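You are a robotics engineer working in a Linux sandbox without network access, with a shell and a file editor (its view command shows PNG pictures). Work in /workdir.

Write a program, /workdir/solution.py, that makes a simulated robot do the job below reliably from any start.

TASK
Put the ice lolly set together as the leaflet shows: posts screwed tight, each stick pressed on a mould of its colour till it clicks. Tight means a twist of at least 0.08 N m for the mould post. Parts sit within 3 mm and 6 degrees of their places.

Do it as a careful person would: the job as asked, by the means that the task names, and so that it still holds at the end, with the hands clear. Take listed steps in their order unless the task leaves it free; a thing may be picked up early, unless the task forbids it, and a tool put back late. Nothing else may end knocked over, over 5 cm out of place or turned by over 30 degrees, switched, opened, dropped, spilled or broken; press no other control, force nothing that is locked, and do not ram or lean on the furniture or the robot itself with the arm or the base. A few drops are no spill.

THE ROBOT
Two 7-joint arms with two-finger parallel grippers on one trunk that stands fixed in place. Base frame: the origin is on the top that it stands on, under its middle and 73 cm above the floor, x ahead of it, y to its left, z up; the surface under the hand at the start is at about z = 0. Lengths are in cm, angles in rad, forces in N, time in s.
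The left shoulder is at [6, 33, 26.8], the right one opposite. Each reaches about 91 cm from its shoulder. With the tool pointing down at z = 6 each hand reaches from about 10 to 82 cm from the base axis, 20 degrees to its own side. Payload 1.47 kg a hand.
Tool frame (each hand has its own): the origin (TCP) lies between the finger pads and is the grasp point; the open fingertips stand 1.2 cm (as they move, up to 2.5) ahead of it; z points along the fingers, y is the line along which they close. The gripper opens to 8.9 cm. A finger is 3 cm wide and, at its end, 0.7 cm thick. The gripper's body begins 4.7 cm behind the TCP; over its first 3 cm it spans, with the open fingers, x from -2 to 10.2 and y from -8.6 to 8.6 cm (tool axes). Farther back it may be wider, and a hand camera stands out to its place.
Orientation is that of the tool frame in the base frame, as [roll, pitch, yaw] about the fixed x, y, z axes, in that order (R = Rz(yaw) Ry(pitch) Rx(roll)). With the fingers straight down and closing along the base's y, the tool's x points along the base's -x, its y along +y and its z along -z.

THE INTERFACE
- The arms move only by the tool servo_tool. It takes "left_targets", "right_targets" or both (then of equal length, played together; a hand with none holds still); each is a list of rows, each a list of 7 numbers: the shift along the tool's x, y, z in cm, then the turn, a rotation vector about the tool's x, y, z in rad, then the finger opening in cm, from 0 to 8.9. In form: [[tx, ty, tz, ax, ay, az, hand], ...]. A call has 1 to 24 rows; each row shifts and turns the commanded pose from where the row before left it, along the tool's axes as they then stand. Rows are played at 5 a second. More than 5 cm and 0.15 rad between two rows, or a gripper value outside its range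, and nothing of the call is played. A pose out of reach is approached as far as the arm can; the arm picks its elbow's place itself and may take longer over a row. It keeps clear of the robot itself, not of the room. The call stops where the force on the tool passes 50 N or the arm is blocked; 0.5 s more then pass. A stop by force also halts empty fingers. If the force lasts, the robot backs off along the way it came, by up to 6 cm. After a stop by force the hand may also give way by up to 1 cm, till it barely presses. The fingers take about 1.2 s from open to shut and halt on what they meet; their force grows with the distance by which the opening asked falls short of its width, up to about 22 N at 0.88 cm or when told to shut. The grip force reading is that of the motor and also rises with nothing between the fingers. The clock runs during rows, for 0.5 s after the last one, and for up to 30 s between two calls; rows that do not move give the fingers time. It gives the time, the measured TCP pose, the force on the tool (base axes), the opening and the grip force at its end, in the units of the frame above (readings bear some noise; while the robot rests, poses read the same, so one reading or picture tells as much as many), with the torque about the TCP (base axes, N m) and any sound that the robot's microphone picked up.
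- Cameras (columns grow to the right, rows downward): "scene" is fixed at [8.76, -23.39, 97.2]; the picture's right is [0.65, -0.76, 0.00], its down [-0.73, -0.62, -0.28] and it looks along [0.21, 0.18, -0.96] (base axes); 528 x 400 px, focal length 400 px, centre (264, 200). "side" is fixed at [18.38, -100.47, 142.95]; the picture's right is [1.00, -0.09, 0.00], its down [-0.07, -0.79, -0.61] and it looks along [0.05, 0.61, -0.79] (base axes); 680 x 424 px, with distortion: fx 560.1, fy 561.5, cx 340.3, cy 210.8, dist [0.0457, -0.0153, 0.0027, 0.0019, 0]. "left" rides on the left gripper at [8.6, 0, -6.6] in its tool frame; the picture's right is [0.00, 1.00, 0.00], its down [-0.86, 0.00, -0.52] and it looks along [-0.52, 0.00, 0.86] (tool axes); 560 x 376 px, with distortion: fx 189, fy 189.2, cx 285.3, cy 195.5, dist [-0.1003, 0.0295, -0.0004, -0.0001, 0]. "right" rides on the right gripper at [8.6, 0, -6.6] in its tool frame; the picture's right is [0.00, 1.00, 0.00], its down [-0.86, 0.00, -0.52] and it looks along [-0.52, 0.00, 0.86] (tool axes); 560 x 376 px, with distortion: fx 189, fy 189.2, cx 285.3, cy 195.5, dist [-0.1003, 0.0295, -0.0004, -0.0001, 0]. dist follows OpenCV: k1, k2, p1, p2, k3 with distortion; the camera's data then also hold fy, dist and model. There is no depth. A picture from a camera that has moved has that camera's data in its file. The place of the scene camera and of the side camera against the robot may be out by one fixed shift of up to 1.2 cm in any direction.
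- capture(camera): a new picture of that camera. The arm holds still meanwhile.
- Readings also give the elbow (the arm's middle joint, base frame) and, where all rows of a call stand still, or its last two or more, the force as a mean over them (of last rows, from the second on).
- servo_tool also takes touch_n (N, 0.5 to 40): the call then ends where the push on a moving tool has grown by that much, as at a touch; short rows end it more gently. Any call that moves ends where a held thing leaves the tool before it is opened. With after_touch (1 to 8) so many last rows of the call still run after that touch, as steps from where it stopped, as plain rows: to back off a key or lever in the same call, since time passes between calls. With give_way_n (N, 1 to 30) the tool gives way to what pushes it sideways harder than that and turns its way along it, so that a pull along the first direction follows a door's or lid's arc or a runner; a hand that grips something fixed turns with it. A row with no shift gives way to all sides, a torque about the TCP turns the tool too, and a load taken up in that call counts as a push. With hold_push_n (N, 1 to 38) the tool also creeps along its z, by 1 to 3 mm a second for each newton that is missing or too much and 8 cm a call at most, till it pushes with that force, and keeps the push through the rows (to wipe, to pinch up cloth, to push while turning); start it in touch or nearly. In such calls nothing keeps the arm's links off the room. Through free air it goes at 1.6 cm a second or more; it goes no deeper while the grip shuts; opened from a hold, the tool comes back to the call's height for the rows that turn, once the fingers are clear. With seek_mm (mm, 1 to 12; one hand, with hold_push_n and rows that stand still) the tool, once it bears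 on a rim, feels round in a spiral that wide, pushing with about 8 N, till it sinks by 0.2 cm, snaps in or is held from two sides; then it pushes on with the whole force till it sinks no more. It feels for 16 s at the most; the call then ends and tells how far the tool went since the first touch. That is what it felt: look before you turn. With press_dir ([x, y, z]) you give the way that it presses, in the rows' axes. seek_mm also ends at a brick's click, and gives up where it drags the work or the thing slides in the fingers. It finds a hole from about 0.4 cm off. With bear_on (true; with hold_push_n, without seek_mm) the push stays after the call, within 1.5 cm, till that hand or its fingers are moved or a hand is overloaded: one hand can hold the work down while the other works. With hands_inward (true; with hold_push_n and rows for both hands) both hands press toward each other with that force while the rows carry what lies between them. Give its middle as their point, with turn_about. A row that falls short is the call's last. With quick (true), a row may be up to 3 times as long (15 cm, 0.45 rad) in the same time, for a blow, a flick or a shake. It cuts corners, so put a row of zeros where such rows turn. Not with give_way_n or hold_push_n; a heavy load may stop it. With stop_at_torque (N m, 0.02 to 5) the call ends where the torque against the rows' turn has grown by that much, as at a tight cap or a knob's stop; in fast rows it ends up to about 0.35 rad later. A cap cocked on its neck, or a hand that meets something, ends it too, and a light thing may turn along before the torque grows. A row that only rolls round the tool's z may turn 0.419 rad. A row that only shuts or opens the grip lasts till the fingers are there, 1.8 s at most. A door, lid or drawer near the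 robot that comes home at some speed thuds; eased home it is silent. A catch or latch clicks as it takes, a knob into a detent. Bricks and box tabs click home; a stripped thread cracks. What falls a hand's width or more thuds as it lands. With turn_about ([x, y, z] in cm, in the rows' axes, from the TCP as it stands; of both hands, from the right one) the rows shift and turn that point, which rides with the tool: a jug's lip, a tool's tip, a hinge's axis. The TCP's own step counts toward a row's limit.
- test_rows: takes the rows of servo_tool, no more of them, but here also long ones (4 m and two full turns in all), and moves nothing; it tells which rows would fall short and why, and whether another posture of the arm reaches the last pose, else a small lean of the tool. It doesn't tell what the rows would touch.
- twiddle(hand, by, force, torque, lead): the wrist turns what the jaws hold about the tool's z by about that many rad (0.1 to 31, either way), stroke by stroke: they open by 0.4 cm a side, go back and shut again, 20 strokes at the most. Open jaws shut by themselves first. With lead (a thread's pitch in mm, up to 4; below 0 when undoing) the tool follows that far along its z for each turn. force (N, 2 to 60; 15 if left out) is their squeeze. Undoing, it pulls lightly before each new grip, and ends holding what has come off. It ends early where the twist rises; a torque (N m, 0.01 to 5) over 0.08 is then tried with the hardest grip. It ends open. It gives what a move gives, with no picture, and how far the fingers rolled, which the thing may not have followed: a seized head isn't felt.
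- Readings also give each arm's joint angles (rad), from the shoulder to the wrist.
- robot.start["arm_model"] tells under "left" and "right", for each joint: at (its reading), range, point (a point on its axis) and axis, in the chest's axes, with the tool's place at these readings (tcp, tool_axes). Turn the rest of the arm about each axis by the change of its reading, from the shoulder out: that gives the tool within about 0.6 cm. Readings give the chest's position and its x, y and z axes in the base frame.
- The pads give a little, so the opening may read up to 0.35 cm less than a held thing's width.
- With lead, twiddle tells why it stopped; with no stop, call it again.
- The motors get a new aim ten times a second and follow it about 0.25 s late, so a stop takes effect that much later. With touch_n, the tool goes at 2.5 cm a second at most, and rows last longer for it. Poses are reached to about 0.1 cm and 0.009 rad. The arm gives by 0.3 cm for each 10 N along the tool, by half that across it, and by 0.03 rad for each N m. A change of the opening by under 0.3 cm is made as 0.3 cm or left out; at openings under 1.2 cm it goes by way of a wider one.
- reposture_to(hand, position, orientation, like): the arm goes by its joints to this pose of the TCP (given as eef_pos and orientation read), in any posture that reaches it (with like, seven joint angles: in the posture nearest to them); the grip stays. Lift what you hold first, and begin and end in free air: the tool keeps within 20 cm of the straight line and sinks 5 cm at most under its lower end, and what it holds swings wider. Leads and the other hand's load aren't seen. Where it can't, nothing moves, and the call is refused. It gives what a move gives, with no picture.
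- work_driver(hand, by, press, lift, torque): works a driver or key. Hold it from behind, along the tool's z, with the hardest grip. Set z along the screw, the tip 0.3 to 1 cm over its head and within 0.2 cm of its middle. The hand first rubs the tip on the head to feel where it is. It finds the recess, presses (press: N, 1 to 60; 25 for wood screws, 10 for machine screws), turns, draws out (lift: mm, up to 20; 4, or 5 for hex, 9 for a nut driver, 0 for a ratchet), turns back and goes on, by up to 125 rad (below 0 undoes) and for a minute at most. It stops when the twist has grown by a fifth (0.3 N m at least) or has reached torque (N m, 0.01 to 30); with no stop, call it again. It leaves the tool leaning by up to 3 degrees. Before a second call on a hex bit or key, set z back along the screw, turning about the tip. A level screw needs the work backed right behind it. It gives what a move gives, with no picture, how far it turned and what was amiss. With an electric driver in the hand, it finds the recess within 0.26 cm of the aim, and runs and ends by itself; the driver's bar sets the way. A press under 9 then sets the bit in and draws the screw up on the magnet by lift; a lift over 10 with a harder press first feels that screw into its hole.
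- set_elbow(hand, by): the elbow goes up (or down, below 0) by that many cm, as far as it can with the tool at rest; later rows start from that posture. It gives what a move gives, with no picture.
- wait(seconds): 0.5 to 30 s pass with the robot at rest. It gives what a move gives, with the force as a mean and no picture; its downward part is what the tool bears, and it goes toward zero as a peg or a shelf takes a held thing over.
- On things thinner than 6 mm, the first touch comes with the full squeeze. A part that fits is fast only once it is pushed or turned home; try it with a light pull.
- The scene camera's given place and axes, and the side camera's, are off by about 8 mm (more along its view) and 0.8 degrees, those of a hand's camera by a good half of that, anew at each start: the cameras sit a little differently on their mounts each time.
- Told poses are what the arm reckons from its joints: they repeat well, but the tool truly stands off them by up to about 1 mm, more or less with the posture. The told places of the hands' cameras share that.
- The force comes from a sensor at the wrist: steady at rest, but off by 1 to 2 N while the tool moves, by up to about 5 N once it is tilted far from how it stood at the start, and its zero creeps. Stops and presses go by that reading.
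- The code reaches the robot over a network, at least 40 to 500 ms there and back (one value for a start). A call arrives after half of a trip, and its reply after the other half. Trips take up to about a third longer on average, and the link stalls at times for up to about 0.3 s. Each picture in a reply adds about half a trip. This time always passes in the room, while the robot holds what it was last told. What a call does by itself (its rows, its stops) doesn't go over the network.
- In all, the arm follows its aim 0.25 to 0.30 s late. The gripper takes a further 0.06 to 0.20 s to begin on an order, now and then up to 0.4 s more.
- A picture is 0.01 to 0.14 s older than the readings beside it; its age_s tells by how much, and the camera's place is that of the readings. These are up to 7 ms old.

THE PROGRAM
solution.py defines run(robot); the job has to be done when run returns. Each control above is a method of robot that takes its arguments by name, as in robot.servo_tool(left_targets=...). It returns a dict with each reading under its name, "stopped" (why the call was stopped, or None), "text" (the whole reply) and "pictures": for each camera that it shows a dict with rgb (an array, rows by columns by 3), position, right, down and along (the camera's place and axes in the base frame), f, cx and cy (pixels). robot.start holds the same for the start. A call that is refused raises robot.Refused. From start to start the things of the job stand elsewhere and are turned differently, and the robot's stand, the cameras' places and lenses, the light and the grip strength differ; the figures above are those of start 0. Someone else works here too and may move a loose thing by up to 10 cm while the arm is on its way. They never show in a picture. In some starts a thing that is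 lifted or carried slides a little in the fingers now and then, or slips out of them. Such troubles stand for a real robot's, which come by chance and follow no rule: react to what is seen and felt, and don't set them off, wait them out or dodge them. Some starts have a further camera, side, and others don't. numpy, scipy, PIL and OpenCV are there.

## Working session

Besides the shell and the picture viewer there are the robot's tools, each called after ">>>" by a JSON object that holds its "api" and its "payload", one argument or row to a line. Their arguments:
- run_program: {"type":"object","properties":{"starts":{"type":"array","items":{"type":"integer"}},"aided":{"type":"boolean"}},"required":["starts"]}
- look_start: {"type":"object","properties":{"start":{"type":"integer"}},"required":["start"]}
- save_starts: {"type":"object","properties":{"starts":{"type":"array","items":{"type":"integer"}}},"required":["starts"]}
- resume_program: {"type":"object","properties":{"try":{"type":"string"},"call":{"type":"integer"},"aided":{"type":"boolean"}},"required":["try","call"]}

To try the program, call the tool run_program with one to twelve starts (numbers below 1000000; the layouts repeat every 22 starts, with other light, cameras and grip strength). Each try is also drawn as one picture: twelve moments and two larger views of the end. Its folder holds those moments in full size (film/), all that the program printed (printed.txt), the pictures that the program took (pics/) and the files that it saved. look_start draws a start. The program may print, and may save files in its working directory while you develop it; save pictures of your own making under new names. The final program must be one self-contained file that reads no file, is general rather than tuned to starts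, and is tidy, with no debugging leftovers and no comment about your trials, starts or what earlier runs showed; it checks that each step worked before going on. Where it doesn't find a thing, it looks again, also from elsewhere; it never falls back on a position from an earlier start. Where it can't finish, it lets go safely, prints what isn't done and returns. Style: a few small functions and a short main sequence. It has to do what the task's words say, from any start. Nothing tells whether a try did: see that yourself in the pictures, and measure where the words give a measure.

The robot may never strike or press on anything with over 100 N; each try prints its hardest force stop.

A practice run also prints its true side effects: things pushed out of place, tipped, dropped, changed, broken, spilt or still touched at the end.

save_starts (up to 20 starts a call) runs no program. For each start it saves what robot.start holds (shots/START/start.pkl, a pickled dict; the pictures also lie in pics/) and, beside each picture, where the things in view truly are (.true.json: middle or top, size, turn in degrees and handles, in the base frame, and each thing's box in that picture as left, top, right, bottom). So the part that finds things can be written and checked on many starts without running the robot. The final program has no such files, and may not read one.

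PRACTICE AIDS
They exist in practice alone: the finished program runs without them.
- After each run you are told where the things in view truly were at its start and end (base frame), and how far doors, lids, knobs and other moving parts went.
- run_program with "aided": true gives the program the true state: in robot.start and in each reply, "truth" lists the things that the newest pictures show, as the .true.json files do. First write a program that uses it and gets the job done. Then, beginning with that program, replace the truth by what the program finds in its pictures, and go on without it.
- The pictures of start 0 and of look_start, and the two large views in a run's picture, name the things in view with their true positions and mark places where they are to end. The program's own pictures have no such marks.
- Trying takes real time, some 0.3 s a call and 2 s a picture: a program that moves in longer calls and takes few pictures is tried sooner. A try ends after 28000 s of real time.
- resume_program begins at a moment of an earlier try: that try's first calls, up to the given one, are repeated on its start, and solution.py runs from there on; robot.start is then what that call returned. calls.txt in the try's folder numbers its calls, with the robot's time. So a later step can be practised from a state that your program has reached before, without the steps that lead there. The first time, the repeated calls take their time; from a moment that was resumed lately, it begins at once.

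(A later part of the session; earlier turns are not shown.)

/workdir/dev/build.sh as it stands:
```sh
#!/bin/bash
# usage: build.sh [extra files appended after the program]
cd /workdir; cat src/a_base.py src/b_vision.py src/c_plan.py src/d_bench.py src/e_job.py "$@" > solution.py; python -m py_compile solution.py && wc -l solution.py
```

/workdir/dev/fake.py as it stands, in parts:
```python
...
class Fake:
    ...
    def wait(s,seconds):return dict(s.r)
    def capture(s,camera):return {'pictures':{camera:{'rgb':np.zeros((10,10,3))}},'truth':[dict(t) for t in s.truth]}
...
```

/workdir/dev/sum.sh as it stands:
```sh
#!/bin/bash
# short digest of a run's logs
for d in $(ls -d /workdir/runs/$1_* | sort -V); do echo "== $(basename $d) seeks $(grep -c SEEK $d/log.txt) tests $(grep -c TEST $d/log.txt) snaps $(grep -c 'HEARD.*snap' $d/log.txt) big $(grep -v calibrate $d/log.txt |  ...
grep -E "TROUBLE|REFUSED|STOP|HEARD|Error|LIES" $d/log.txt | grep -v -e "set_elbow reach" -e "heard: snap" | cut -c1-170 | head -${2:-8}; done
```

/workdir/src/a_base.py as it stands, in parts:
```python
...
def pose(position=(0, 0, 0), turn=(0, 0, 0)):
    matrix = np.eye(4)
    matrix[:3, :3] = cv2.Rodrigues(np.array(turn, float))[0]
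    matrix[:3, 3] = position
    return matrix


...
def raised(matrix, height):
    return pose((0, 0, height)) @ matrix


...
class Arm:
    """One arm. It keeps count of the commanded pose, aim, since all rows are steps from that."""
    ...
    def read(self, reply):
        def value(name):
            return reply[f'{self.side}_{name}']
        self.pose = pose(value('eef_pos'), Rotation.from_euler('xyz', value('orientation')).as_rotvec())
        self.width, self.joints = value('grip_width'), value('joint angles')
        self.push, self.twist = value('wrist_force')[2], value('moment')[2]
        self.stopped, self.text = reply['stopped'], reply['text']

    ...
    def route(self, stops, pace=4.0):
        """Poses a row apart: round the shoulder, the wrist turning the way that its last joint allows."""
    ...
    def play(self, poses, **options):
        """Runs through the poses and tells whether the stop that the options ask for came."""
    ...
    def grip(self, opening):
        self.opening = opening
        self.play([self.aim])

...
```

View /workdir/runs/029_start29/film/11_334s.png

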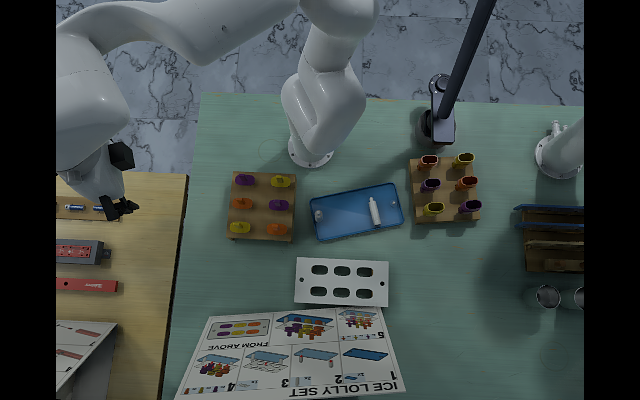

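>>> {"api": "run_program", "payload": {
  "starts": [44,47,48,49,50,53,58,59,62,63,65],
  "aided": true
}}

```text
start 44: the program ran to its end; ended at 796 s after 519 calls; force stops 0; side effects: none; picture: runs/030_start44/film.png
truly, at the start (base frame, cm): mould base middle [27.8, -0.9, 1.0], turned -95.0 degrees; mould deck middle [42.8, -1.5, 2.2], turned -88.0 degrees; lolly mould middle [23.6, 18.7, 4.8], turned -85.0 degrees; lolly mould middle [28.8, 28.2, 4.8], turned -85.0 degrees; lolly mould middle [22.8, 27.7, 4.8], turned -85.0 degrees; lolly mould middle [35.5, 19.7, 4.8], turned -85.0 degrees; lolly mould middle [34.8, 28.7, 4.8], turned -85.0 degrees; lolly mould middle [29.6, 19.2, 4.8], turned -85.0 degrees; mould post middle [41.3, 19.8, 3.7], turned 81.0 degrees; mould post middle [36.2, -17.5, 3.7], turned 120.0 degrees; lolly stick middle [30.4, -24.1, 5.9], turned -86.0 degrees; lolly stick middle [25.1, -33.6, 5.9], turned -86.0 degrees; lolly stick middle [31.0, -33.1, 5.9], turned -86.0 degrees; lolly stick middle [18.4, -25.0, 5.9], turned -86.0 degrees; lolly stick middle [19.1, -34.0, 5.9], turned -86.0 degrees; lolly stick middle [24.4, -24.6, 5.9], turned -86.0 degrees
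truly, at the end (base frame, cm): mould base middle [29.4, -1.0, 1.0], turned -87.0 degrees; mould deck middle [29.4, -1.0, 7.2], turned -87.0 degrees; lolly mould middle [31.8, 4.6, 5.6], turned -87.0 degrees; lolly mould middle [26.6, 4.4, 5.6], turned -87.0 degrees; lolly mould middle [32.0, -1.0, 5.6], turned -87.0 degrees; lolly mould middle [26.9, -1.2, 5.6], turned -87.0 degrees; lolly mould middle [27.1, -6.6, 5.6], turned -87.0 degrees; lolly mould middle [32.3, -6.4, 5.6], turned -88.0 degrees; mould post middle [29.0, 8.9, 4.5], turned 46.0 degrees; mould post middle [29.8, -10.9, 4.5], turned 126.0 degrees; lolly stick middle [30.4, -24.1, 5.9], turned -86.0 degrees; lolly stick middle [25.1, -33.6, 5.9], turned -86.0 degrees; lolly stick middle [31.0, -33.1, 5.9], turned -86.0 degrees; lolly stick middle [18.4, -25.0, 5.9], turned -86.0 degrees; lolly stick middle [32.3, -6.3, 9.3], turned -89.0 degrees; lolly stick middle [24.4, -24.6, 5.9], turned -86.0 degrees
Stopped, as the purple stick does not click. Not in place: orange stick, orange stick, yellow stick, yellow stick, purple stick, purple stick

start 47: the program ran to its end; ended at 608 s after 419 calls; force stops 0; side effects: none; picture: runs/030_start47/film.png
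truly, at the start (base frame, cm): mould base middle [24.0, -10.3, 1.0], turned -87.0 degrees; mould deck middle [42.4, -12.9, 2.2], turned -92.0 degrees; lolly mould middle [19.6, 8.9, 4.8], turned -59.0 degrees; lolly mould middle [20.0, 19.7, 4.8], turned -59.0 degrees; lolly mould middle [14.9, 16.6, 4.8], turned -59.0 degrees; lolly mould middle [29.8, 15.2, 4.8], turned -59.0 degrees; lolly mould middle [25.1, 22.8, 4.8], turned -59.0 degrees; lolly mould middle [24.7, 12.0, 4.8], turned -59.0 degrees; mould post middle [38.6, 4.9, 3.7], turned 64.0 degrees; mould post middle [42.5, -34.3, 3.7], turned 69.0 degrees; lolly stick middle [32.6, -31.7, 5.9], turned -70.0 degrees; lolly stick middle [30.1, -42.2, 5.9], turned -70.0 degrees; lolly stick middle [35.7, -40.1, 5.9], turned -70.0 degrees; lolly stick middle [21.3, -35.9, 5.9], turned -70.0 degrees; lolly stick middle [24.5, -44.3, 5.9], turned -70.0 degrees; lolly stick middle [27.0, -33.8, 5.9], turned -70.0 degrees
truly, at the end (base frame, cm): mould base middle [25.0, -10.1, 1.0], turned -85.0 degrees; mould deck middle [25.0, -10.2, 7.2], turned -85.0 degrees; lolly mould middle [27.0, -4.3, 5.6], turned -84.0 degrees; lolly mould middle [21.9, -4.9, 5.6], turned -84.0 degrees; lolly mould middle [27.6, -10.0, 5.6], turned -85.0 degrees; lolly mould middle [22.4, -10.5, 5.6], turned -84.0 degrees; lolly mould middle [28.1, -15.5, 5.6], turned -85.0 degrees; lolly mould middle [22.9, -16.0, 5.6], turned -85.0 degrees; mould post middle [24.1, -0.3, 4.5], turned 45.0 degrees; mould post middle [26.0, -20.0, 4.5], turned 118.0 degrees; lolly stick middle [21.9, -4.8, 9.3], turned -84.0 degrees; lolly stick middle [27.0, -4.4, 9.3], turned -83.0 degrees; lolly stick middle [22.4, -10.5, 9.3], turned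 -85.0 degrees; lolly stick middle [27.6, -10.1, 9.3], turned -85.0 degrees; lolly stick middle [22.9, -16.0, 9.4], turned -85.0 degrees; lolly stick middle [28.1, -15.6, 9.4], turned -84.0 degrees

start 48: the program ran to its end; ended at 635 s after 418 calls; force stops 0; side effects: none; picture: runs/030_start48/film.png
truly, at the start (base frame, cm): mould base middle [25.9, -5.5, 1.0], turned -104.0 degrees; mould deck middle [43.0, -1.0, 2.2], turned -90.0 degrees; lolly mould middle [25.1, 16.6, 4.8], turned -84.0 degrees; lolly mould middle [30.1, 26.2, 4.8], turned -84.0 degrees; lolly mould middle [24.1, 25.5, 4.8], turned -84.0 degrees; lolly mould middle [37.0, 17.9, 4.8], turned -84.0 degrees; lolly mould middle [36.0, 26.9, 4.8], turned -84.0 degrees; lolly mould middle [31.0, 17.3, 4.8], turned -84.0 degrees; mould post middle [43.7, 21.0, 3.7], turned 54.0 degrees; mould post middle [40.8, -22.8, 3.7], turned 115.0 degrees; lolly stick middle [32.9, -25.7, 5.9], turned -90.0 degrees; lolly stick middle [27.0, -34.7, 5.9], turned -90.0 degrees; lolly stick middle [33.0, -34.7, 5.9], turned -90.0 degrees; lolly stick middle [20.9, -25.8, 5.9], turned -90.0 degrees; lolly stick middle [21.0, -34.8, 5.9], turned -90.0 degrees; lolly stick middle [26.9, -25.7, 5.9], turned -90.0 degrees
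truly, at the end (base frame, cm): mould base middle [27.3, -5.5, 1.0], turned -100.0 degrees; mould deck middle [27.3, -5.6, 7.2], turned -100.0 degrees; lolly mould middle [25.8, 0.5, 5.6], turned -99.0 degrees; lolly mould middle [30.9, -0.5, 5.6], turned -101.0 degrees; lolly mould middle [29.9, -6.2, 5.6], turned -100.0 degrees; lolly mould middle [24.8, -5.0, 5.6], turned -100.0 degrees; lolly mould middle [23.8, -10.7, 5.6], turned -99.0 degrees; lolly mould middle [28.9, -11.6, 5.6], turned -100.0 degrees; mould post middle [29.1, 4.2, 4.5], turned 38.0 degrees; mould post middle [25.5, -15.3, 4.5], turned 164.0 degrees; lolly stick middle [30.9, -0.4, 9.3], turned -100.0 degrees; lolly stick middle [25.8, 0.6, 9.3], turned -100.0 degrees; lolly stick middle [29.9, -6.0, 9.3], turned -100.0 degrees; lolly stick middle [24.8, -4.9, 9.3], turned 80.0 degrees; lolly stick middle [28.9, -11.5, 9.3], turned -100.0 degrees; lolly stick middle [23.8, -10.6, 9.3], turned -101.0 degrees

start 49: the program ran to its end; ended at 591 s after 424 calls; force stops 0; side effects: none; picture: runs/030_start49/film.png
truly, at the start (base frame, cm): mould base middle [26.5, -20.7, 1.0], turned -94.0 degrees; mould deck middle [41.3, -19.6, 2.2], turned -91.0 degrees; lolly mould middle [19.0, -2.9, 4.8], turned -60.0 degrees; lolly mould middle [19.7, 7.9, 4.8], turned -60.0 degrees; lolly mould middle [14.5, 4.8, 4.8], turned -60.0 degrees; lolly mould middle [29.4, 3.2, 4.8], turned -60.0 degrees; lolly mould middle [24.8, 10.9, 4.8], turned -60.0 degrees; lolly mould middle [24.2, 0.1, 4.8], turned -60.0 degrees; mould post middle [45.4, -4.1, 3.7], turned 61.0 degrees; mould post middle [38.8, -45.8, 3.7], turned 58.0 degrees; lolly stick middle [28.6, -41.6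, 5.9], turned -86.0 degrees; lolly stick middle [23.2, -51.0, 5.9], turned -86.0 degrees; lolly stick middle [29.2, -50.6, 5.9], turned -86.0 degrees; lolly stick middle [16.6, -42.5, 5.9], turned -86.0 degrees; lolly stick middle [17.3, -51.4, 5.9], turned -86.0 degrees; lolly stick middle [22.6, -42.0, 5.9], turned -86.0 degrees
truly, at the end (base frame, cm): mould base middle [28.6, -20.7, 1.0], turned -88.0 degrees; mould deck middle [28.6, -20.8, 7.2], turned -88.0 degrees; lolly mould middle [31.0, -15.0, 5.6], turned -88.0 degrees; lolly mould middle [25.8, -15.1, 5.6], turned -88.0 degrees; lolly mould middle [25.9, -20.9, 5.6], turned -88.0 degrees; lolly mould middle [31.2, -20.7, 5.6], turned -86.0 degrees; lolly mould middle [26.3, -26.3, 5.6], turned -88.0 degrees; lolly mould middle [31.5, -26.3, 5.6], turned -87.0 degrees; mould post middle [29.0, -30.6, 4.5], turned 46.0 degrees; mould post middle [28.2, -10.8, 4.5], turned 127.0 degrees; lolly stick middle [31.0, -14.9, 9.3], turned -88.0 degrees; lolly stick middle [25.8, -15.0, 9.3], turned -88.0 degrees; lolly stick middle [25.9, -20.8, 9.3], turned -88.0 degrees; lolly stick middle [31.2, -20.6, 9.3], turned -87.0 degrees; lolly stick middle [26.3, -26.4, 9.3], turned -88.0 degrees; lolly stick middle [31.5, -26.3, 9.3], turned -87.0 degrees

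start 50: the program ran to its end; ended at 566 s after 425 calls; force stops 0; side effects: none; picture: runs/030_start50/film.png
truly, at the start (base frame, cm): mould base middle [29.3, -23.4, 1.0], turned -90.0 degrees; mould deck middle [44.3, -22.8, 2.2], turned -94.0 degrees; lolly mould middle [24.0, -0.3, 4.8], turned -79.0 degrees; lolly mould middle [28.2, 9.7, 4.8], turned -79.0 degrees; lolly mould middle [22.3, 8.5, 4.8], turned -79.0 degrees; lolly mould middle [35.8, 2.0, 4.8], turned -79.0 degrees; lolly mould middle [34.1, 10.8, 4.8], turned -79.0 degrees; lolly mould middle [29.9, 0.8, 4.8], turned -79.0 degrees; mould post middle [48.9, -3.5, 3.7], turned 81.0 degrees; mould post middle [46.3, -39.3, 3.7], turned 93.0 degrees; lolly stick middle [25.8, -41.0, 5.9], turned -63.0 degrees; lolly stick middle [24.5, -51.7, 5.9], turned -63.0 degrees; lolly stick middle [29.9, -49.0, 5.9], turned -63.0 degrees; lolly stick middle [15.1, -46.4, 5.9], turned -63.0 degrees; lolly stick middle [19.2, -54.4, 5.9], turned -63.0 degrees; lolly stick middle [20.5, -43.7, 5.9], turned -63.0 degrees
truly, at the end (base frame, cm): mould base middle [30.6, -22.6, 1.0], turned -83.0 degrees; mould deck middle [30.7, -22.6, 7.2], turned -83.0 degrees; lolly mould middle [32.6, -16.8, 5.6], turned -83.0 degrees; lolly mould middle [27.4, -17.3, 5.6], turned -82.0 degrees; lolly mould middle [28.1, -22.8, 5.6], turned -85.0 degrees; lolly mould middle [33.2, -22.3, 5.6], turned -82.0 degrees; lolly mould middle [28.8, -28.4, 5.6], turned -83.0 degrees; lolly mould middle [33.9, -27.9, 5.6], turned -84.0 degrees; mould post middle [31.8, -32.4, 4.5], turned 87.0 degrees; mould post middle [29.4, -12.8, 4.5], turned 142.0 degrees; lolly stick middle [32.6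, -16.7, 9.3], turned -83.0 degrees; lolly stick middle [27.4, -17.2, 9.3], turned -82.0 degrees; lolly stick middle [28.1, -22.7, 9.3], turned -83.0 degrees; lolly stick middle [33.2, -22.2, 9.3], turned -81.0 degrees; lolly stick middle [28.8, -28.3, 9.3], turned -83.0 degrees; lolly stick middle [33.9, -27.8, 9.3], turned -83.0 degrees

start 53: the program ran to its end; ended at 574 s after 415 calls; force stops 0; side effects: none; picture: runs/030_start53/film.png
truly, at the start (base frame, cm): mould base middle [24.8, -11.9, 1.0], turned -80.0 degrees; mould deck middle [42.7, -9.1, 2.2], turned -87.0 degrees; lolly mould middle [16.3, 6.7, 4.8], turned -68.0 degrees; lolly mould middle [18.5, 17.3, 4.8], turned -68.0 degrees; lolly mould middle [12.9, 15.0, 4.8], turned -68.0 degrees; lolly mould middle [27.4, 11.2, 4.8], turned -68.0 degrees; lolly mould middle [24.0, 19.5, 4.8], turned -68.0 degrees; lolly mould middle [21.9, 8.9, 4.8], turned -68.0 degrees; mould post middle [44.5, 8.4, 3.7], turned 93.0 degrees; mould post middle [41.3, -23.5, 3.7], turned 84.0 degrees; lolly stick middle [39.3, -33.8, 5.9], turned -86.0 degrees; lolly stick middle [34.0, -43.2, 5.9], turned -86.0 degrees; lolly stick middle [40.0, -42.7, 5.9], turned -86.0 degrees; lolly stick middle [27.4, -34.6, 5.9], turned -86.0 degrees; lolly stick middle [28.0, -43.6, 5.9], turned -86.0 degrees; lolly stick middle [33.3, -34.2, 5.9], turned -86.0 degrees
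truly, at the end (base frame, cm): mould base middle [26.1, -12.2, 1.0], turned -73.0 degrees; mould deck middle [26.1, -12.2, 7.2], turned -73.0 degrees; lolly mould middle [22.0, -7.7, 5.6], turned -72.0 degrees; lolly mould middle [26.9, -6.1, 5.6], turned -74.0 degrees; lolly mould middle [28.6, -11.5, 5.6], turned -74.0 degrees; lolly mould middle [23.7, -13.0, 5.6], turned -73.0 degrees; lolly mould middle [30.2, -16.9, 5.6], turned -74.0 degrees; lolly mould middle [25.2, -18.5, 5.6], turned -72.0 degrees; mould post middle [23.2, -2.7, 4.5], turned 88.0 degrees; mould post middle [29.0, -21.6, 4.5], turned 102.0 degrees; lolly stick middle [22.0, -7.7, 9.3], turned -72.0 degrees; lolly stick middle [27.0, -6.1, 9.3], turned -74.0 degrees; lolly stick middle [23.7, -12.9, 9.3], turned -72.0 degrees; lolly stick middle [28.6, -11.5, 9.3], turned -73.0 degrees; lolly stick middle [30.2, -16.8, 9.3], turned -73.0 degrees; lolly stick middle [25.2, -18.5, 9.4], turned -75.0 degrees

start 58: the program ran to its end; ended at 685 s after 423 calls; force stops 0; side effects: none; picture: runs/030_start58/film.png
truly, at the start (base frame, cm): mould base middle [29.4, 0.5, 1.0], turned -92.0 degrees; mould deck middle [43.0, -1.0, 2.2], turned -90.0 degrees; lolly mould middle [19.1, 20.5, 4.8], turned -100.0 degrees; lolly mould middle [26.6, 28.3, 4.8], turned -100.0 degrees; lolly mould middle [20.7, 29.4, 4.8], turned -100.0 degrees; lolly mould middle [30.9, 18.4, 4.8], turned -100.0 degrees; lolly mould middle [32.5, 27.2, 4.8], turned -100.0 degrees; lolly mould middle [25.0, 19.5, 4.8], turned -100.0 degrees; mould post middle [47.1, 16.9, 3.7], turned 62.0 degrees; mould post middle [35.5, -15.6, 3.7], turned 101.0 degrees; lolly stick middle [33.1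, -22.2, 5.9], turned -80.0 degrees; lolly stick middle [28.8, -32.1, 5.9], turned -80.0 degrees; lolly stick middle [34.7, -31.1, 5.9], turned -80.0 degrees; lolly stick middle [21.3, -24.3, 5.9], turned -80.0 degrees; lolly stick middle [22.9, -33.2, 5.9], turned -80.0 degrees; lolly stick middle [27.2, -23.3, 5.9], turned -80.0 degrees
truly, at the end (base frame, cm): mould base middle [30.7, 1.0, 1.0], turned -84.0 degrees; mould deck middle [30.8, 1.0, 7.2], turned -84.0 degrees; lolly mould middle [32.7, 6.8, 5.6], turned -85.0 degrees; lolly mould middle [27.6, 6.4, 5.6], turned -84.0 degrees; lolly mould middle [33.3, 1.4, 5.6], turned -83.0 degrees; lolly mould middle [28.2, 0.6, 5.6], turned -83.0 degrees; lolly mould middle [28.7, -4.8, 5.6], turned -86.0 degrees; lolly mould middle [33.9, -4.3, 5.6], turned -83.0 degrees; mould post middle [29.6, 10.9, 4.5], turned 58.0 degrees; mould post middle [31.8, -8.8, 4.5], turned 116.0 degrees; lolly stick middle [27.6, 6.5, 9.3], turned -83.0 degrees; lolly stick middle [32.7, 6.9, 9.3], turned -84.0 degrees; lolly stick middle [28.2, 0.7, 9.3], turned -84.0 degrees; lolly stick middle [33.3, 1.5, 9.3], turned -83.0 degrees; lolly stick middle [33.9, -4.3, 9.3], turned -83.0 degrees; lolly stick middle [28.7, -4.7, 9.3], turned -84.0 degrees

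start 59: the program ran to its end; ended at 607 s after 417 calls; force stops 0; side effects: none; picture: runs/030_start59/film.png
truly, at the start (base frame, cm): mould base middle [27.5, -11.6, 1.0], turned -83.0 degrees; mould deck middle [42.6, -10.6, 2.2], turned -93.0 degrees; lolly mould middle [14.7, 16.5, 4.8], turned -126.0 degrees; lolly mould middle [24.8, 20.2, 4.8], turned -126.0 degrees; lolly mould middle [20.0, 23.8, 4.8], turned -126.0 degrees; lolly mould middle [24.4, 9.4, 4.8], turned -126.0 degrees; lolly mould middle [29.7, 16.7, 4.8], turned -126.0 degrees; lolly mould middle [19.5, 13.0, 4.8], turned -126.0 degrees; mould post middle [36.8, 15.3, 3.7], turned 105.0 degrees; mould post middle [47.4, -25.1, 3.7], turned 108.0 degrees; lolly stick middle [32.8, -33.3, 5.9], turned -99.0 degrees; lolly stick middle [25.5, -41.3, 5.9], turned -99.0 degrees; lolly stick middle [31.4, -42.2, 5.9], turned -99.0 degrees; lolly stick middle [21.0, -31.5, 5.9], turned -99.0 degrees; lolly stick middle [19.6, -40.4, 5.9], turned -99.0 degrees; lolly stick middle [26.9, -32.4, 5.9], turned -99.0 degrees
truly, at the end (base frame, cm): mould base middle [28.5, -11.9, 1.0], turned -76.0 degrees; mould deck middle [28.5, -11.9, 7.2], turned -76.0 degrees; lolly mould middle [29.7, -5.9, 5.6], turned -77.0 degrees; lolly mould middle [24.7, -7.0, 5.6], turned -76.0 degrees; lolly mould middle [31.0, -11.4, 5.6], turned -76.0 degrees; lolly mould middle [26.0, -12.5, 5.6], turned -76.0 degrees; lolly mould middle [27.3, -18.0, 5.6], turned -76.0 degrees; lolly mould middle [32.3, -16.9, 5.6], turned -77.0 degrees; mould post middle [26.2, -2.3, 4.5], turned 56.0 degrees; mould post middle [30.8, -21.5, 4.5], turned 95.0 degrees; lolly stick middle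 [24.7, -7.0, 9.4], turned -76.0 degrees; lolly stick middle [29.7, -5.8, 9.3], turned -77.0 degrees; lolly stick middle [26.0, -12.5, 9.3], turned -77.0 degrees; lolly stick middle [31.0, -11.3, 9.3], turned -77.0 degrees; lolly stick middle [32.3, -16.8, 9.3], turned -77.0 degrees; lolly stick middle [27.3, -18.0, 9.3], turned -76.0 degrees

start 62: the program ran to its end; ended at 940 s after 591 calls; force stops 0; side effects: none; picture: runs/030_start62/film.png
truly, at the start (base frame, cm): mould base middle [24.5, -12.7, 1.0], turned -85.0 degrees; mould deck middle [41.0, -12.7, 2.2], turned -88.0 degrees; lolly mould middle [13.2, 6.2, 4.8], turned -88.0 degrees; lolly mould middle [19.0, 15.4, 4.8], turned -88.0 degrees; lolly mould middle [13.0, 15.2, 4.8], turned -88.0 degrees; lolly mould middle [25.2, 6.6, 4.8], turned -88.0 degrees; lolly mould middle [25.0, 15.6, 4.8], turned -88.0 degrees; lolly mould middle [19.2, 6.4, 4.8], turned -88.0 degrees; mould post middle [41.5, 2.6, 3.7], turned 72.0 degrees; mould post middle [47.4, -27.9, 3.7], turned 113.0 degrees; lolly stick middle [33.1, -33.9, 5.9], turned -99.0 degrees; lolly stick middle [25.7, -41.8, 5.9], turned -99.0 degrees; lolly stick middle [31.6, -42.8, 5.9], turned -99.0 degrees; lolly stick middle [21.2, -32.0, 5.9], turned -99.0 degrees; lolly stick middle [19.8, -40.8, 5.9], turned -99.0 degrees; lolly stick middle [27.1, -32.9, 5.9], turned -99.0 degrees
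truly, at the end (base frame, cm): mould base middle [25.3, -12.6, 1.0], turned -80.0 degrees; mould deck middle [25.4, -12.7, 7.2], turned -80.0 degrees; lolly mould middle [21.7, -7.6, 5.6], turned -76.0 degrees; lolly mould middle [26.9, -6.7, 5.6], turned -79.0 degrees; lolly mould middle [27.9, -12.3, 5.6], turned -79.0 degrees; lolly mould middle [22.8, -13.2, 5.6], turned -80.0 degrees; lolly mould middle [28.9, -17.6, 5.6], turned -80.0 degrees; lolly mould middle [23.8, -18.6, 5.6], turned -80.0 degrees; mould post middle [23.6, -2.9, 4.5], turned 64.0 degrees; mould post middle [27.1, -22.4, 4.5], turned 148.0 degrees; lolly stick middle [21.7, -7.5, 9.3], turned -75.0 degrees; lolly stick middle [26.9, -6.6, 9.3], turned -80.0 degrees; lolly stick middle [31.6, -42.8, 5.9], turned -99.0 degrees; lolly stick middle [27.9, -12.2, 9.3], turned -80.0 degrees; lolly stick middle [28.9, -17.6, 9.3], turned -80.0 degrees; lolly stick middle [23.8, -18.5, 9.3], turned -80.0 degrees
Stopped, as the orange stick does not click. Not in place: orange stick, yellow stick

start 63: the program ran to its end; ended at 669 s after 427 calls; force stops 0; side effects: none; picture: runs/030_start63/film.png
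truly, at the start (base frame, cm): mould base middle [24.3, -0.8, 1.0], turned -90.0 degrees; mould deck middle [40.7, -1.0, 2.2], turned -81.0 degrees; lolly mould middle [21.2, 19.9, 4.8], turned -102.0 degrees; lolly mould middle [29.0, 27.4, 4.8], turned -102.0 degrees; lolly mould middle [23.1, 28.6, 4.8], turned -102.0 degrees; lolly mould middle [32.9, 17.3, 4.8], turned -102.0 degrees; lolly mould middle [34.9, 26.1, 4.8], turned -102.0 degrees; lolly mould middle [27.1, 18.6, 4.8], turned -102.0 degrees; mould post middle [44.7, 21.1, 3.7], turned 108.0 degrees; mould post middle [38.3, -16.4, 3.7], turned 84.0 degrees; lolly stick middle [30.9, -23.3, 5.9], turned -66.0 degrees; lolly stick middle [29.0, -33.9, 5.9], turned -66.0 degrees; lolly stick middle [34.5, -31.5, 5.9], turned -66.0 degrees; lolly stick middle [19.9, -28.1, 5.9], turned -66.0 degrees; lolly stick middle [23.5, -36.3, 5.9], turned -66.0 degrees; lolly stick middle [25.4, -25.7, 5.9], turned -66.0 degrees
truly, at the end (base frame, cm): mould base middle [24.8, -0.7, 1.0], turned -79.0 degrees; mould deck middle [24.9, -0.8, 7.2], turned -79.0 degrees; lolly mould middle [26.3, 5.2, 5.6], turned -75.0 degrees; lolly mould middle [21.3, 4.2, 5.6], turned -80.0 degrees; lolly mould middle [27.5, -0.2, 5.6], turned -79.0 degrees; lolly mould middle [22.3, -1.3, 5.6], turned -79.0 degrees; lolly mould middle [23.5, -6.7, 5.6], turned -79.0 degrees; lolly mould middle [28.6, -5.7, 5.6], turned -80.0 degrees; mould post middle [23.0, 9.0, 4.5], turned 102.0 degrees; mould post middle [26.7, -10.5, 4.5], turned 87.0 degrees; lolly stick middle [21.3, 4.3, 9.3], turned -80.0 degrees; lolly stick middle [26.3, 5.3, 9.4], turned -75.0 degrees; lolly stick middle [22.3, -1.2, 9.3], turned -80.0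 degrees; lolly stick middle [27.5, -0.2, 9.3], turned -82.0 degrees; lolly stick middle [28.6, -5.7, 9.3], turned -80.0 degrees; lolly stick middle [23.5, -6.8, 9.3], turned -78.0 degrees

start 65: the program ran to its end; ended at 619 s after 426 calls; force stops 0; side effects: none; picture: runs/030_start65/film.png
truly, at the start (base frame, cm): mould base middle [24.6, -11.4, 1.0], turned -99.0 degrees; mould deck middle [42.4, -9.9, 2.2], turned -93.0 degrees; lolly mould middle [15.4, 15.0, 4.8], turned -127.0 degrees; lolly mould middle [25.6, 18.6, 4.8], turned -127.0 degrees; lolly mould middle [20.8, 22.2, 4.8], turned -127.0 degrees; lolly mould middle [24.9, 7.8, 4.8], turned -127.0 degrees; lolly mould middle [30.4, 15.0, 4.8], turned -127.0 degrees; lolly mould middle [20.2, 11.4, 4.8], turned -127.0 degrees; mould post middle [43.3, 10.7, 3.7], turned 117.0 degrees; mould post middle [47.5, -29.0, 3.7], turned 120.0 degrees; lolly stick middle [33.9, -30.8, 5.9], turned -76.0 degrees; lolly stick middle [30.3, -40.9, 5.9], turned -76.0 degrees; lolly stick middle [36.1, -39.5, 5.9], turned -76.0 degrees; lolly stick middle [22.3, -33.7, 5.9], turned -76.0 degrees; lolly stick middle [24.5, -42.4, 5.9], turned -76.0 degrees; lolly stick middle [28.1, -32.2, 5.9], turned -76.0 degrees
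truly, at the end (base frame, cm): mould base middle [25.9, -11.5, 1.0], turned -93.0 degrees; mould deck middle [25.9, -11.6, 7.2], turned -93.0 degrees; lolly mould middle [28.8, -6.2, 5.6], turned -93.0 degrees; lolly mould middle [23.6, -5.9, 5.6], turned -93.0 degrees; lolly mould middle [28.5, -11.6, 5.6], turned -92.0 degrees; lolly mould middle [23.3, -11.5, 5.6], turned -93.0 degrees; lolly mould middle [23.1, -17.0, 5.6], turned -93.0 degrees; lolly mould middle [28.2, -17.4, 5.6], turned -93.0 degrees; mould post middle [26.4, -1.6, 4.5], turned 100.0 degrees; mould post middle [25.4, -21.4, 4.5], turned 148.0 degrees; lolly stick middle [23.6, -5.8, 9.3], turned -93.0 degrees; lolly stick middle [28.8, -6.1, 9.3], turned -93.0 degrees; lolly stick middle [23.3, -11.5, 9.3], turned -92.0 degrees; lolly stick middle [28.5, -11.6, 9.3], turned -93.0 degrees; lolly stick middle [28.2, -17.3, 9.3], turned -93.0 degrees; lolly stick middle [23.0, -17.1, 9.3], turned -93.0 degrees
```

```bash
cd /workdir && dev/sum.sh 030; grep -n -A14 -m1 "stick$" runs/030_start44/log.txt | cut -c1-200; echo; grep -n -B12 -A6 -m1 "TROUBLE" runs/030_start62/log.txt | cut -c1-200
```

```text
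== 030_start44 seeks 2 tests 0 snaps 1 big 4 screwed 18.8,18.84 END 796.2 cpu 25.35 ['orange stick', 'orange stick', 'yellow stick', '
   TROUBLE 478.0 the purple stick does not click ['run', 'attempt', 'mount', 'press']
   TROUBLE 578.3 the purple stick does not click ['run', 'attempt', 'mount', 'press']
   TROUBLE 676.0 the purple stick does not click ['run', 'attempt', 'mount', 'press']
   TROUBLE 775.6 the purple stick does not click ['run', 'attempt', 'mount', 'press']
   TROUBLE 775.6 the purple stick does not click ['_run_code', '<module>', 'run', 'attempt']
== 030_start47 seeks 2 tests 0 snaps 6 big 0 screwed 18.86,18.88 END 608.3 cpu 17.24 []
== 030_start48 seeks 1 tests 0 snaps 6 big 3 screwed 18.84,18.9 END 634.6 cpu 17.13 []
== 030_start49 seeks 2 tests 0 snaps 6 big 6 screwed 18.91,18.88 END 591.4 cpu 16.92 []
== 030_start50 seeks 2 tests 0 snaps 6 big 0 screwed 18.88,18.78 END 565.6 cpu 17.56 []
== 030_start53 seeks 2 tests 0 snaps 6 big 2 screwed 18.8,18.91 END 574.4 cpu 16.96 []
== 030_start58 seeks 2 tests 0 snaps 6 big 2 screwed 18.89,18.77 END 684.9 cpu 17.14 []
== 030_start59 seeks 1 tests 0 snaps 6 big 1 screwed 18.85,18.93 END 607.3 cpu 16.55 []
== 030_start62 seeks 2 tests 0 snaps 5 big 3 screwed 18.89,18.99 END 940.3 cpu 26.63 ['orange stick', 'yellow stick']
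   TROUBLE 604.4 the orange stick does not click ['run', 'attempt', 'mount', 'press']
   TROUBLE 710.7 the orange stick does not click ['run', 'attempt', 'mount', 'press']
   TROUBLE 815.0 the orange stick does not click ['run', 'attempt', 'mount', 'press']
   TROUBLE 918.2 the orange stick does not click ['run', 'attempt', 'mount', 'press']
   TROUBLE 918.2 the orange stick does not click ['_run_code', '<module>', 'run', 'attempt']
== 030_start63 seeks 2 tests 1 snaps 6 big 4 screwed 18.86,18.79 END 669.2 cpu 17.26 []
== 030_start65 seeks 2 tests 0 snaps 6 big 3 screwed 18.76,18.9 END 618.6 cpu 17.39 []
105:t 434.8 stick
106-    reposture_to left [0.044, -0.661, 0.33, 2.438, 0.202, 1.342, 1.396]
107-   steady [32.89, -0.82, 9.34, 2.41, -0.9, -0.02] 8.8 [0.398, -0.274, 0.054, 2.939, 1.621, 0.789, 0.621]
108-  plan purple stick right 1.6 [13.48, -0.08, 9.87, 0.07, 0.0, 0.17] [36.77, 0.8, 13.31, -0.77, -0.0, 0.17]
109-   fit approach 40 q 0.74 d 0.6 e [0.07, -0.04, -0.0, -0.04, 0.0]
110-   gripped 1.61
111-   fit regard 41 q 0.28 d 0.07 e [0.13, -0.01, 0.02, -0.13, 1.0]
112-   fit track 41 q 0.56 d 0.07 BIG [0.23, -0.13, -0.02, -0.72, 0.0]
113-   lower 1.9 False [0.12, -0.03, 4.58] -0.1
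114-   lower 4.88 False [0.34, -0.26, 0.5] 18.5
115-   TROUBLE 478.0 the purple stick does not click ['run', 'attempt', 'mount', 'press']
116-   HEARD 482.3 heard: snap
117-    reposture_to left [-0.918, -0.332, -0.026, 1.998, -0.009, 1.47, 1.611]
118-survey 536.2 cpu 3.55 pic 54
119-      blue base [28.97, -1.19, 0.49] 92 

147-   HEARD 571.9 heard: snap
148-   lower 4.89 False [0.02, -0.16, -0.04] 6.1
149-   pressed [0.02, -0.16, -0.04] 6.1
150-   fit track 51 q 0.59 d 0.01 e [-0.05, 0.02, -0.03, -0.02, 0.0]
151-t 575.4 stick
152-  plan orange stick right 0.8 [27.01, -0.03, 9.63, -1.76, 0.0, -0.0] [29.44, 1.03, 13.05, -2.41, -0.0, 0.0]
153-   fit approach 52 q 0.7 d 0.65 e [-0.05, -0.06, -0.0, 0.23, 0.0]
154-   gripped 0.8
155-   fit regard 53 q 0.36 d 0.03 e [-0.01, -0.06, -0.02, 0.76, 0.0]
156-   fit track 53 q 0.59 d 0.03 e [-0.06, 0.02, -0.04, 0.02, 0.0]
157-   lower 1.9 False [0.0, -0.03, 4.52] 0.3
158-   lower 4.82 False [0.23, -0.33, 0.57] 18.1
159:   TROUBLE 604.4 the orange stick does not click ['run', 'attempt', 'mount', 'press']
160-   HEARD 617.4 heard: snap
161-    reposture_to left [-0.934, -0.326, -0.012, 1.993, -0.002, 1.477, 1.604]
162-survey 665.8 cpu 3.56 pic 66
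163-      blue base [24.9, -12.62, 0.48] 101 
164-      orange stick [21.08, -7.52, 9.28] 102 
165-      yellow stick [31.6, -42.77, 5.9] 80 
```

```bash
cd /workdir && awk '$2>455 && $2<500' runs/030_start44/calls.txt | paste -sd' ' | fold -w 200; echo; awk '$2>580 && $2<625' runs/030_start62/calls.txt | paste -sd' ' | fold -w 200; echo; sed -n '118,175p' runs/030_start44/log.txt | grep -v "^      " | cut -c1-160; grep -h "pressed" runs/030_*/log.txt | awk '{print $2,$3,$4,$5}' | paste -sd' ' | fold -w 200
```

```text
298 456.5 s servo_tool 299 458.3 s servo_tool 300 461.3 s servo_tool 301 462.4 s servo_tool 302 462.6 s capture 303 464.0 s servo_tool 304 465.5 s servo_tool 305 468.2 s servo_tool 306 469.3 s servo_t
ool 307 470.4 s servo_tool 308 471.5 s servo_tool 309 472.6 s servo_tool 310 473.6 s servo_tool 311 474.7 s servo_tool 312 475.8 s servo_tool 313 476.9 s servo_tool 314 478.0 s servo_tool 315 479.7 s 
wait 316 480.6 s servo_tool 317 482.3 s servo_tool 318 483.6 s servo_tool 319 485.0 s servo_tool 320 489.4 s servo_tool 321 491.0 s wait 322 491.9 s servo_tool 323 492.8 s servo_tool 324 494.1 s servo
_tool 325 498.8 s servo_tool

372 580.9 s servo_tool 373 583.4 s servo_tool 374 584.9 s servo_tool 375 586.8 s servo_tool 376 589.3 s servo_tool 377 590.6 s servo_tool 378 590.8 s capture 379 592.3 s servo_tool 380 593.8 s servo_t
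ool 381 596.6 s servo_tool 382 597.7 s servo_tool 383 598.9 s servo_tool 384 600.0 s servo_tool 385 601.1 s servo_tool 386 602.2 s servo_tool 387 603.3 s servo_tool 388 604.4 s servo_tool 389 606.1 s 
wait 390 607.0 s servo_tool 391 608.1 s servo_tool 392 609.5 s servo_tool 393 610.8 s servo_tool 394 615.8 s servo_tool 395 617.4 s wait 396 618.4 s servo_tool 397 619.3 s servo_tool 398 620.7 s servo
_tool

survey 536.2 cpu 3.55 pic 54
t 536.2 stick
    reposture_to left [0.056, -0.656, 0.316, 2.436, 0.194, 1.34, 1.398]
   steady [33.2, -0.82, 9.37, 2.41, -0.9, -0.03] 9.3 [0.415, -0.264, 0.04, 2.934, 1.639, 0.782, 0.614]
  plan purple stick right 0.8 [37.01, 0.8, 13.02, 0.8, -0.0, 0.0] [36.79, 0.8, 13.02, 0.8, -0.0, 0.0]
   fit approach 54 q 0.67 d 0.15 e [0.0, 0.11, -0.01, -0.84, 1.0]
   gripped 0.81
   lower 0.3 False [0.34, 0.12, -0.04] 4.4
   TROUBLE 578.3 the purple stick does not click ['run', 'attempt', 'mount', 'press']
    reposture_to left [-0.927, -0.326, -0.019, 1.993, -0.009, 1.477, 1.606]
survey 633.4 cpu 4.1 pic 67
t 633.4 stick
    reposture_to left [0.059, -0.656, 0.311, 2.438, 0.192, 1.339, 1.405]
   steady [33.14, -0.81, 9.36, 2.41, -0.9, -0.02] 7.5 [0.419, -0.264, 0.026, 2.932, 1.621, 0.782, 0.62]
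  plan purple stick right 0.8 [37.03, 0.8, 13.02, 0.78, -0.0, 0.0] [36.9, 0.79, 13.02, 0.81, -0.0, 0.0]
   fit approach 67 q 0.67 d 0.16 e [0.03, 0.2, -0.01, -1.52, 0.0]
   gripped 0.81
   lower 0.3 False [0.38, 0.12, -0.03] 6.5
   TROUBLE 676.0 the purple stick does not click ['run', 'attempt', 'mount', 'press']
    reposture_to left [-0.929, -0.328, -0.016, 1.993, -0.007, 1.475, 1.606]
survey 731.1 cpu 4.27 pic 80
t 731.1 stick
    reposture_to right [-0.948, -0.33, 0.0, 1.995, 0.0, 1.473, 0.298]
    reposture_to left [0.059, -0.653, 0.309, 2.435, 0.19, 1.342, 1.405]
   steady [33.25, -0.81, 9.35, 2.41, -0.9, -0.03] 8.6 [0.421, -0.26, 0.023, 2.929, 1.627, 0.78, 0.62]
  plan purple stick right 0.8 [37.21, 0.8, 13.02, 0.79, -0.0, 0.0] [37.07, 0.79, 13.02, 0.81, -0.0, 0.0]
   fit approach 80 q 0.68 d 0.3 e [-0.02, 0.21, -0.01, -1.27, 0.0]
   gripped 0.81
   lower 0.3 False [0.46, -0.05, -0.01] 4.2
   TROUBLE 775.6 the purple stick does not click ['run', 'attempt', 'mount', 'press']
   TROUBLE 775.6 the purple stick does not click ['_run_code', '<module>', 'run', 'attempt']
    reposture_to left [-0.929, -0.33, -0.019, 1.997, -0.003, 1.471, 1.602]
END 796.2 cpu 25.35 ['orange stick', 'orange stick', 'yellow stick', 'yellow stick', 'purple stick', 'purple stick']
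[-0.01, 0.1, -0.07] 5.7 [-0.07, 0.1, 0.03] 4.9 [-0.11, 0.08, -0.03] 5.1 [-0.06, 0.01, -0.02] 5.3 [-0.1, 0.05, -0.04] 9.5 [-0.05, 0.07, -0.05] 6.3 [0.09, -0.1, -0.04] 7.4 [-0.21, 0.02, 0.12] 6.3 [0.25,
 -0.05, -0.0] 6.9 [0.17, -0.04, -0.0] 8.1 [0.18, -0.08, -0.0] 6.3 [0.16, -0.05, -0.02] 7.9 [0.09, -0.01, -0.3] 4.8 [0.03, -0.12, 0.28] 13.9 [0.1, -0.12, -0.04] 6.8 [0.12, -0.11, 0.28] 14.6 [0.15, -0.0
6, -0.08] 6.8 [0.1, -0.03, -0.01] 4.7 [-0.08, 0.15, -0.02] 5.8 [-0.01, 0.14, -0.01] 8.1 [-0.05, 0.19, -0.04] 6.6 [-0.03, 0.17, -0.06] 7.2 [-0.06, 0.1, -0.04] 5.7 [-0.03, 0.11, -0.04] 6.1 [0.09, 0.2, 0
.21] 10.3 [0.06, 0.19, -0.01] 5.7 [0.05, 0.11, -0.08] 5.3 [0.04, 0.15, -0.06] 7.0 [-0.01, 0.1, -0.05] 5.3 [-0.01, 0.06, -0.04] 5.7 [-0.04, 0.01, -0.06] 5.8 [-0.09, 0.05, -0.01] 5.1 [-0.13, 0.04, -0.08
] 10.4 [-0.16, 0.14, -0.04] 5.9 [-0.15, -0.03, -0.06] 6.6 [-0.12, 0.06, -0.09] 6.8 [0.0, 0.01, -0.07] 4.8 [0.03, -0.06, -0.07] 5.6 [0.02, -0.07, -0.06] 5.1 [0.07, -0.08, -0.03] 6.6 [0.06, -0.03, -0.01
] 4.9 [0.05, -0.14, 0.22] 11.8 [-0.01, -0.09, -0.04] 7.6 [0.02, -0.14, -0.07] 5.4 [0.15, -0.11, -0.01] 5.0 [0.02, -0.16, -0.04] 6.1 [0.01, 0.08, -0.05] 8.5 [-0.01, 0.06, -0.01] 8.6 [0.01, 0.05, -0.05]
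 7.7 [-0.12, 0.01, 0.05] 12.5 [-0.09, 0.11, -0.05] 8.6 [-0.15, 0.1, -0.05] 5.3 [-0.16, 0.02, -0.28] 5.1 [-0.04, 0.05, -0.05] 4.7 [-0.05, 0.12, -0.03] 4.4 [-0.05, 0.05, -0.02] 7.0 [-0.07, 0.01, -0.04] 
8.2 [-0.09, -0.0, -0.01] 4.7
```

```bash
cd /workdir && cat > dev/probe_press.py <<'EOF'


# ==== probe
import pickle
def run(robot):
    arm=Arm(robot,'right');arm.opening=0
    def show(tag,pic=False):
        r=robot.wait(seconds=0.5);arm.read(r)
        s=[l for l in r['text'].split('\n') if 'heard' in l]
        out=[tag,np.round(arm.pose[:3,3],2).tolist(),'F',r['right_wrist_force'],'M',r['right_moment'],'w',r['right_grip_width'],'L',r['left_wrist_force'],s]
        if pic:
            c=robot.capture(camera='right');tr=c['truth']
            for n in('lolly stick','lolly mould','mould deck'):
                t=min([t for t in tr if t['name']==n],key=lambda t:norm(np.array(t['centre'][:2])-arm.pose[:2,3]))
                out.append('\n      %s %s yaw %s tilt %s'%(n,t['centre'],t['yaw'],t['tilt']))
        print(*out)
    show('start',True)
    z0=arm.aim
    for d in (3.5,3.9,4.1,4.3,4.5,4.7,4.9,5.3,5.7):
        arm.play(arm.route([raised(z0,-d)],0.4))
        if 'heard' in arm.text:print('HEARD',[l for l in arm.text.split('\n') if 'heard' in l])
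        show(d,d in(3.9,4.5,5.7))
    arm.play([arm.pose]);show('relaxed',True)
    arm.grip(2.7);print([l for l in arm.text.split('\n') if 'heard' in l]);show('open',True)
EOF
dev/build.sh dev/probe_press.py
```

```text
1102 solution.py
```

>>> {"api": "resume_program", "payload": {
  "try": "030_start44",
  "call": 304,
  "aided": true
}}

```text
start 44: the program ran to its end; ended at 495 s after 29 calls; force stops 0; side effects: lolly deck is still touched; picture: runs/031_start44/film.png
truly, at the start (base frame, cm): mould base middle [27.8, -0.9, 1.0], turned -95.0 degrees; mould deck middle [42.8, -1.5, 2.2], turned -88.0 degrees; lolly mould middle [23.6, 18.7, 4.8], turned -85.0 degrees; lolly mould middle [28.8, 28.2, 4.8], turned -85.0 degrees; lolly mould middle [22.8, 27.7, 4.8], turned -85.0 degrees; lolly mould middle [35.5, 19.7, 4.8], turned -85.0 degrees; lolly mould middle [34.8, 28.7, 4.8], turned -85.0 degrees; lolly mould middle [29.6, 19.2, 4.8], turned -85.0 degrees; mould post middle [41.3, 19.8, 3.7], turned 81.0 degrees; mould post middle [36.2, -17.5, 3.7], turned 120.0 degrees; lolly stick middle [30.4, -24.1, 5.9], turned -86.0 degrees; lolly stick middle [25.1, -33.6, 5.9], turned -86.0 degrees; lolly stick middle [31.0, -33.1, 5.9], turned -86.0 degrees; lolly stick middle [18.4, -25.0, 5.9], turned -86.0 degrees; lolly stick middle [19.1, -34.0, 5.9], turned -86.0 degrees; lolly stick middle [24.4, -24.6, 5.9], turned -86.0 degrees
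truly, at the end (base frame, cm): mould base middle [28.9, -1.2, 1.0], turned -88.0 degrees; mould deck middle [28.9, -1.2, 7.2], turned -88.0 degrees; lolly mould middle [31.4, 4.4, 5.6], turned -88.0 degrees; lolly mould middle [26.1, 4.3, 5.6], turned -88.0 degrees; lolly mould middle [31.6, -1.2, 5.6], turned -88.0 degrees; lolly mould middle [26.4, -1.3, 5.6], turned -88.0 degrees; lolly mould middle [26.5, -6.8, 5.6], turned -87.0 degrees; lolly mould middle [31.7, -6.7, 5.6], turned -89.0 degrees; mould post middle [28.6, 8.7, 4.5], turned 45.0 degrees; mould post middle [29.2, -11.1, 4.5], turned 125.0 degrees; lolly stick middle [30.4, -24.1, 5.9], turned -86.0 degrees; lolly stick middle [25.1, -33.6, 5.9], turned -86.0 degrees; lolly stick middle [31.0, -33.1, 5.9], turned -86.0 degrees; lolly stick middle [18.4, -25.0, 5.9], turned -86.0 degrees; lolly stick middle [31.7, -6.6, 9.3], turned -88.0 degrees; lolly stick middle [24.4, -24.6, 5.9], turned -86.0 degrees
start [32.06, -6.77, 17.89] F [0.0, 0.0, -0.2] M [-0.01, 0.0, 0.0] w 1.61 L [-1.3, 3.4, 8.1] [] 
      lolly stick [31.8, -6.7, 13.9] yaw -88.0 tilt 1 
      lolly mould [31.5, -6.8, 5.6] yaw -88.0 tilt 0 
      mould deck [28.8, -1.2, 7.2] yaw -88.0 tilt 0
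3.5 [32.0, -6.75, 14.43] F [-0.1, -0.1, -0.2] M [0.01, -0.01, 0.0] w 1.61 L [-1.8, 3.4, 8.2] []
3.9 [31.99, -6.77, 13.99] F [-0.2, 0.1, 0.0] M [-0.02, -0.04, 0.01] w 1.61 L [-1.5, 3.3, 8.0] [] 
      lolly stick [31.7, -6.7, 10.0] yaw -88.0 tilt 1 
      lolly mould [31.5, -6.9, 5.6] yaw -88.0 tilt 0 
      mould deck [28.8, -1.2, 7.2] yaw -88.0 tilt 0
4.1 [31.96, -6.75, 13.78] F [-0.3, 0.0, -0.1] M [0.0, -0.05, 0.01] w 1.61 L [-1.3, 3.8, 8.4] []
4.3 [31.97, -6.75, 13.57] F [-0.2, -0.2, -0.2] M [0.03, -0.04, 0.0] w 1.61 L [-1.2, 3.4, 7.8] []
4.5 [31.98, -6.75, 13.39] F [-0.3, 0.2, 0.4] M [-0.01, 0.01, 0.01] w 1.61 L [-0.9, 3.3, 7.6] [] 
      lolly stick [31.7, -6.7, 9.4] yaw -88.0 tilt 1 
      lolly mould [31.7, -6.8, 5.6] yaw -89.0 tilt 0 
      mould deck [28.9, -1.2, 7.2] yaw -88.0 tilt 0
HEARD ['heard: snap']
4.7 [32.0, -6.73, 13.35] F [-1.1, -0.8, 4.5] M [-0.05, 0.06, 0.01] w 1.61 L [-0.6, 3.6, 7.6] []
4.9 [32.03, -6.71, 13.26] F [-1.7, -1.0, 5.8] M [-0.08, 0.06, 0.0] w 1.61 L [-0.7, 3.2, 7.5] []
5.3 [32.08, -6.68, 13.24] F [-4.0, -1.5, 17.1] M [-0.25, 0.21, 0.01] w 1.61 L [-0.2, 3.5, 7.3] []
5.7 [32.16, -6.64, 13.15] F [-5.8, -3.2, 24.0] M [-0.32, 0.3, 0.01] w 1.61 L [0.0, 3.8, 8.5] [] 
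      lolly stick [31.8, -6.6, 9.3] yaw -88.0 tilt 1 
      lolly mould [31.8, -6.7, 5.6] yaw -89.0 tilt 1 
      mould deck [28.9, -1.2, 7.2] yaw -88.0 tilt 1
relaxed [32.07, -6.64, 13.19] F [0.2, -0.6, 1.4] M [-0.02, -0.07, 0.0] w 1.61 L [-0.6, 3.4, 7.6] [] 
      lolly stick [31.7, -6.6, 9.3] yaw -88.0 tilt 1 
      lolly mould [31.7, -6.7, 5.6] yaw -89.0 tilt 1 
      mould deck [28.9, -1.2, 7.2] yaw -88.0 tilt 0
[]
open [32.07, -6.64, 13.19] F [-0.1, -0.1, -0.2] M [0.01, -0.01, 0.0] w 2.69 L [-0.6, 3.5, 7.3] [] 
      lolly stick [31.7, -6.6, 9.3] yaw -88.0 tilt 0 
      lolly mould [31.7, -6.7, 5.6] yaw -89.0 tilt 0 
      mould deck [28.9, -1.2, 7.2] yaw -88.0 tilt 0
```

```bash
cd /workdir && cat > dev/probe_press.py <<'EOF'


# ==== probe
import pickle
def run(robot):
    arm=Arm(robot,'right');arm.opening=0
    def show(tag,pic=False):
        r=robot.wait(seconds=0.5);arm.read(r)
        s=[l for l in r['text'].split('\n') if 'heard' in l]
        out=[tag,np.round(arm.pose[:3,3],2).tolist(),'F',r['right_wrist_force'],'M',r['right_moment'],'w',r['right_grip_width'],'L',r['left_wrist_force'],s]
        if pic:
            c=robot.capture(camera='right');tr=c['truth']
            for n in('lolly stick','lolly mould','mould deck'):
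                t=min([t for t in tr if t['name']==n],key=lambda t:norm(np.array(t['centre'][:2])-arm.pose[:2,3]))
                out.append('\n      %s %s yaw %s tilt %s'%(n,t['centre'],t['yaw'],t['tilt']))
        print(*out)
    print(robot.start['text'][:900])
    show('start',True)
    z0=arm.aim
    def go(p,tag):
        arm.play([p]*2)
        if 'heard' in arm.text:print('HEARD',[l for l in arm.text.split('\n') if 'heard' in l])
        show(tag,True)
    go(z0,'same')
EOF
dev/build.sh dev/probe_press.py
```

```text
1102 solution.py
```

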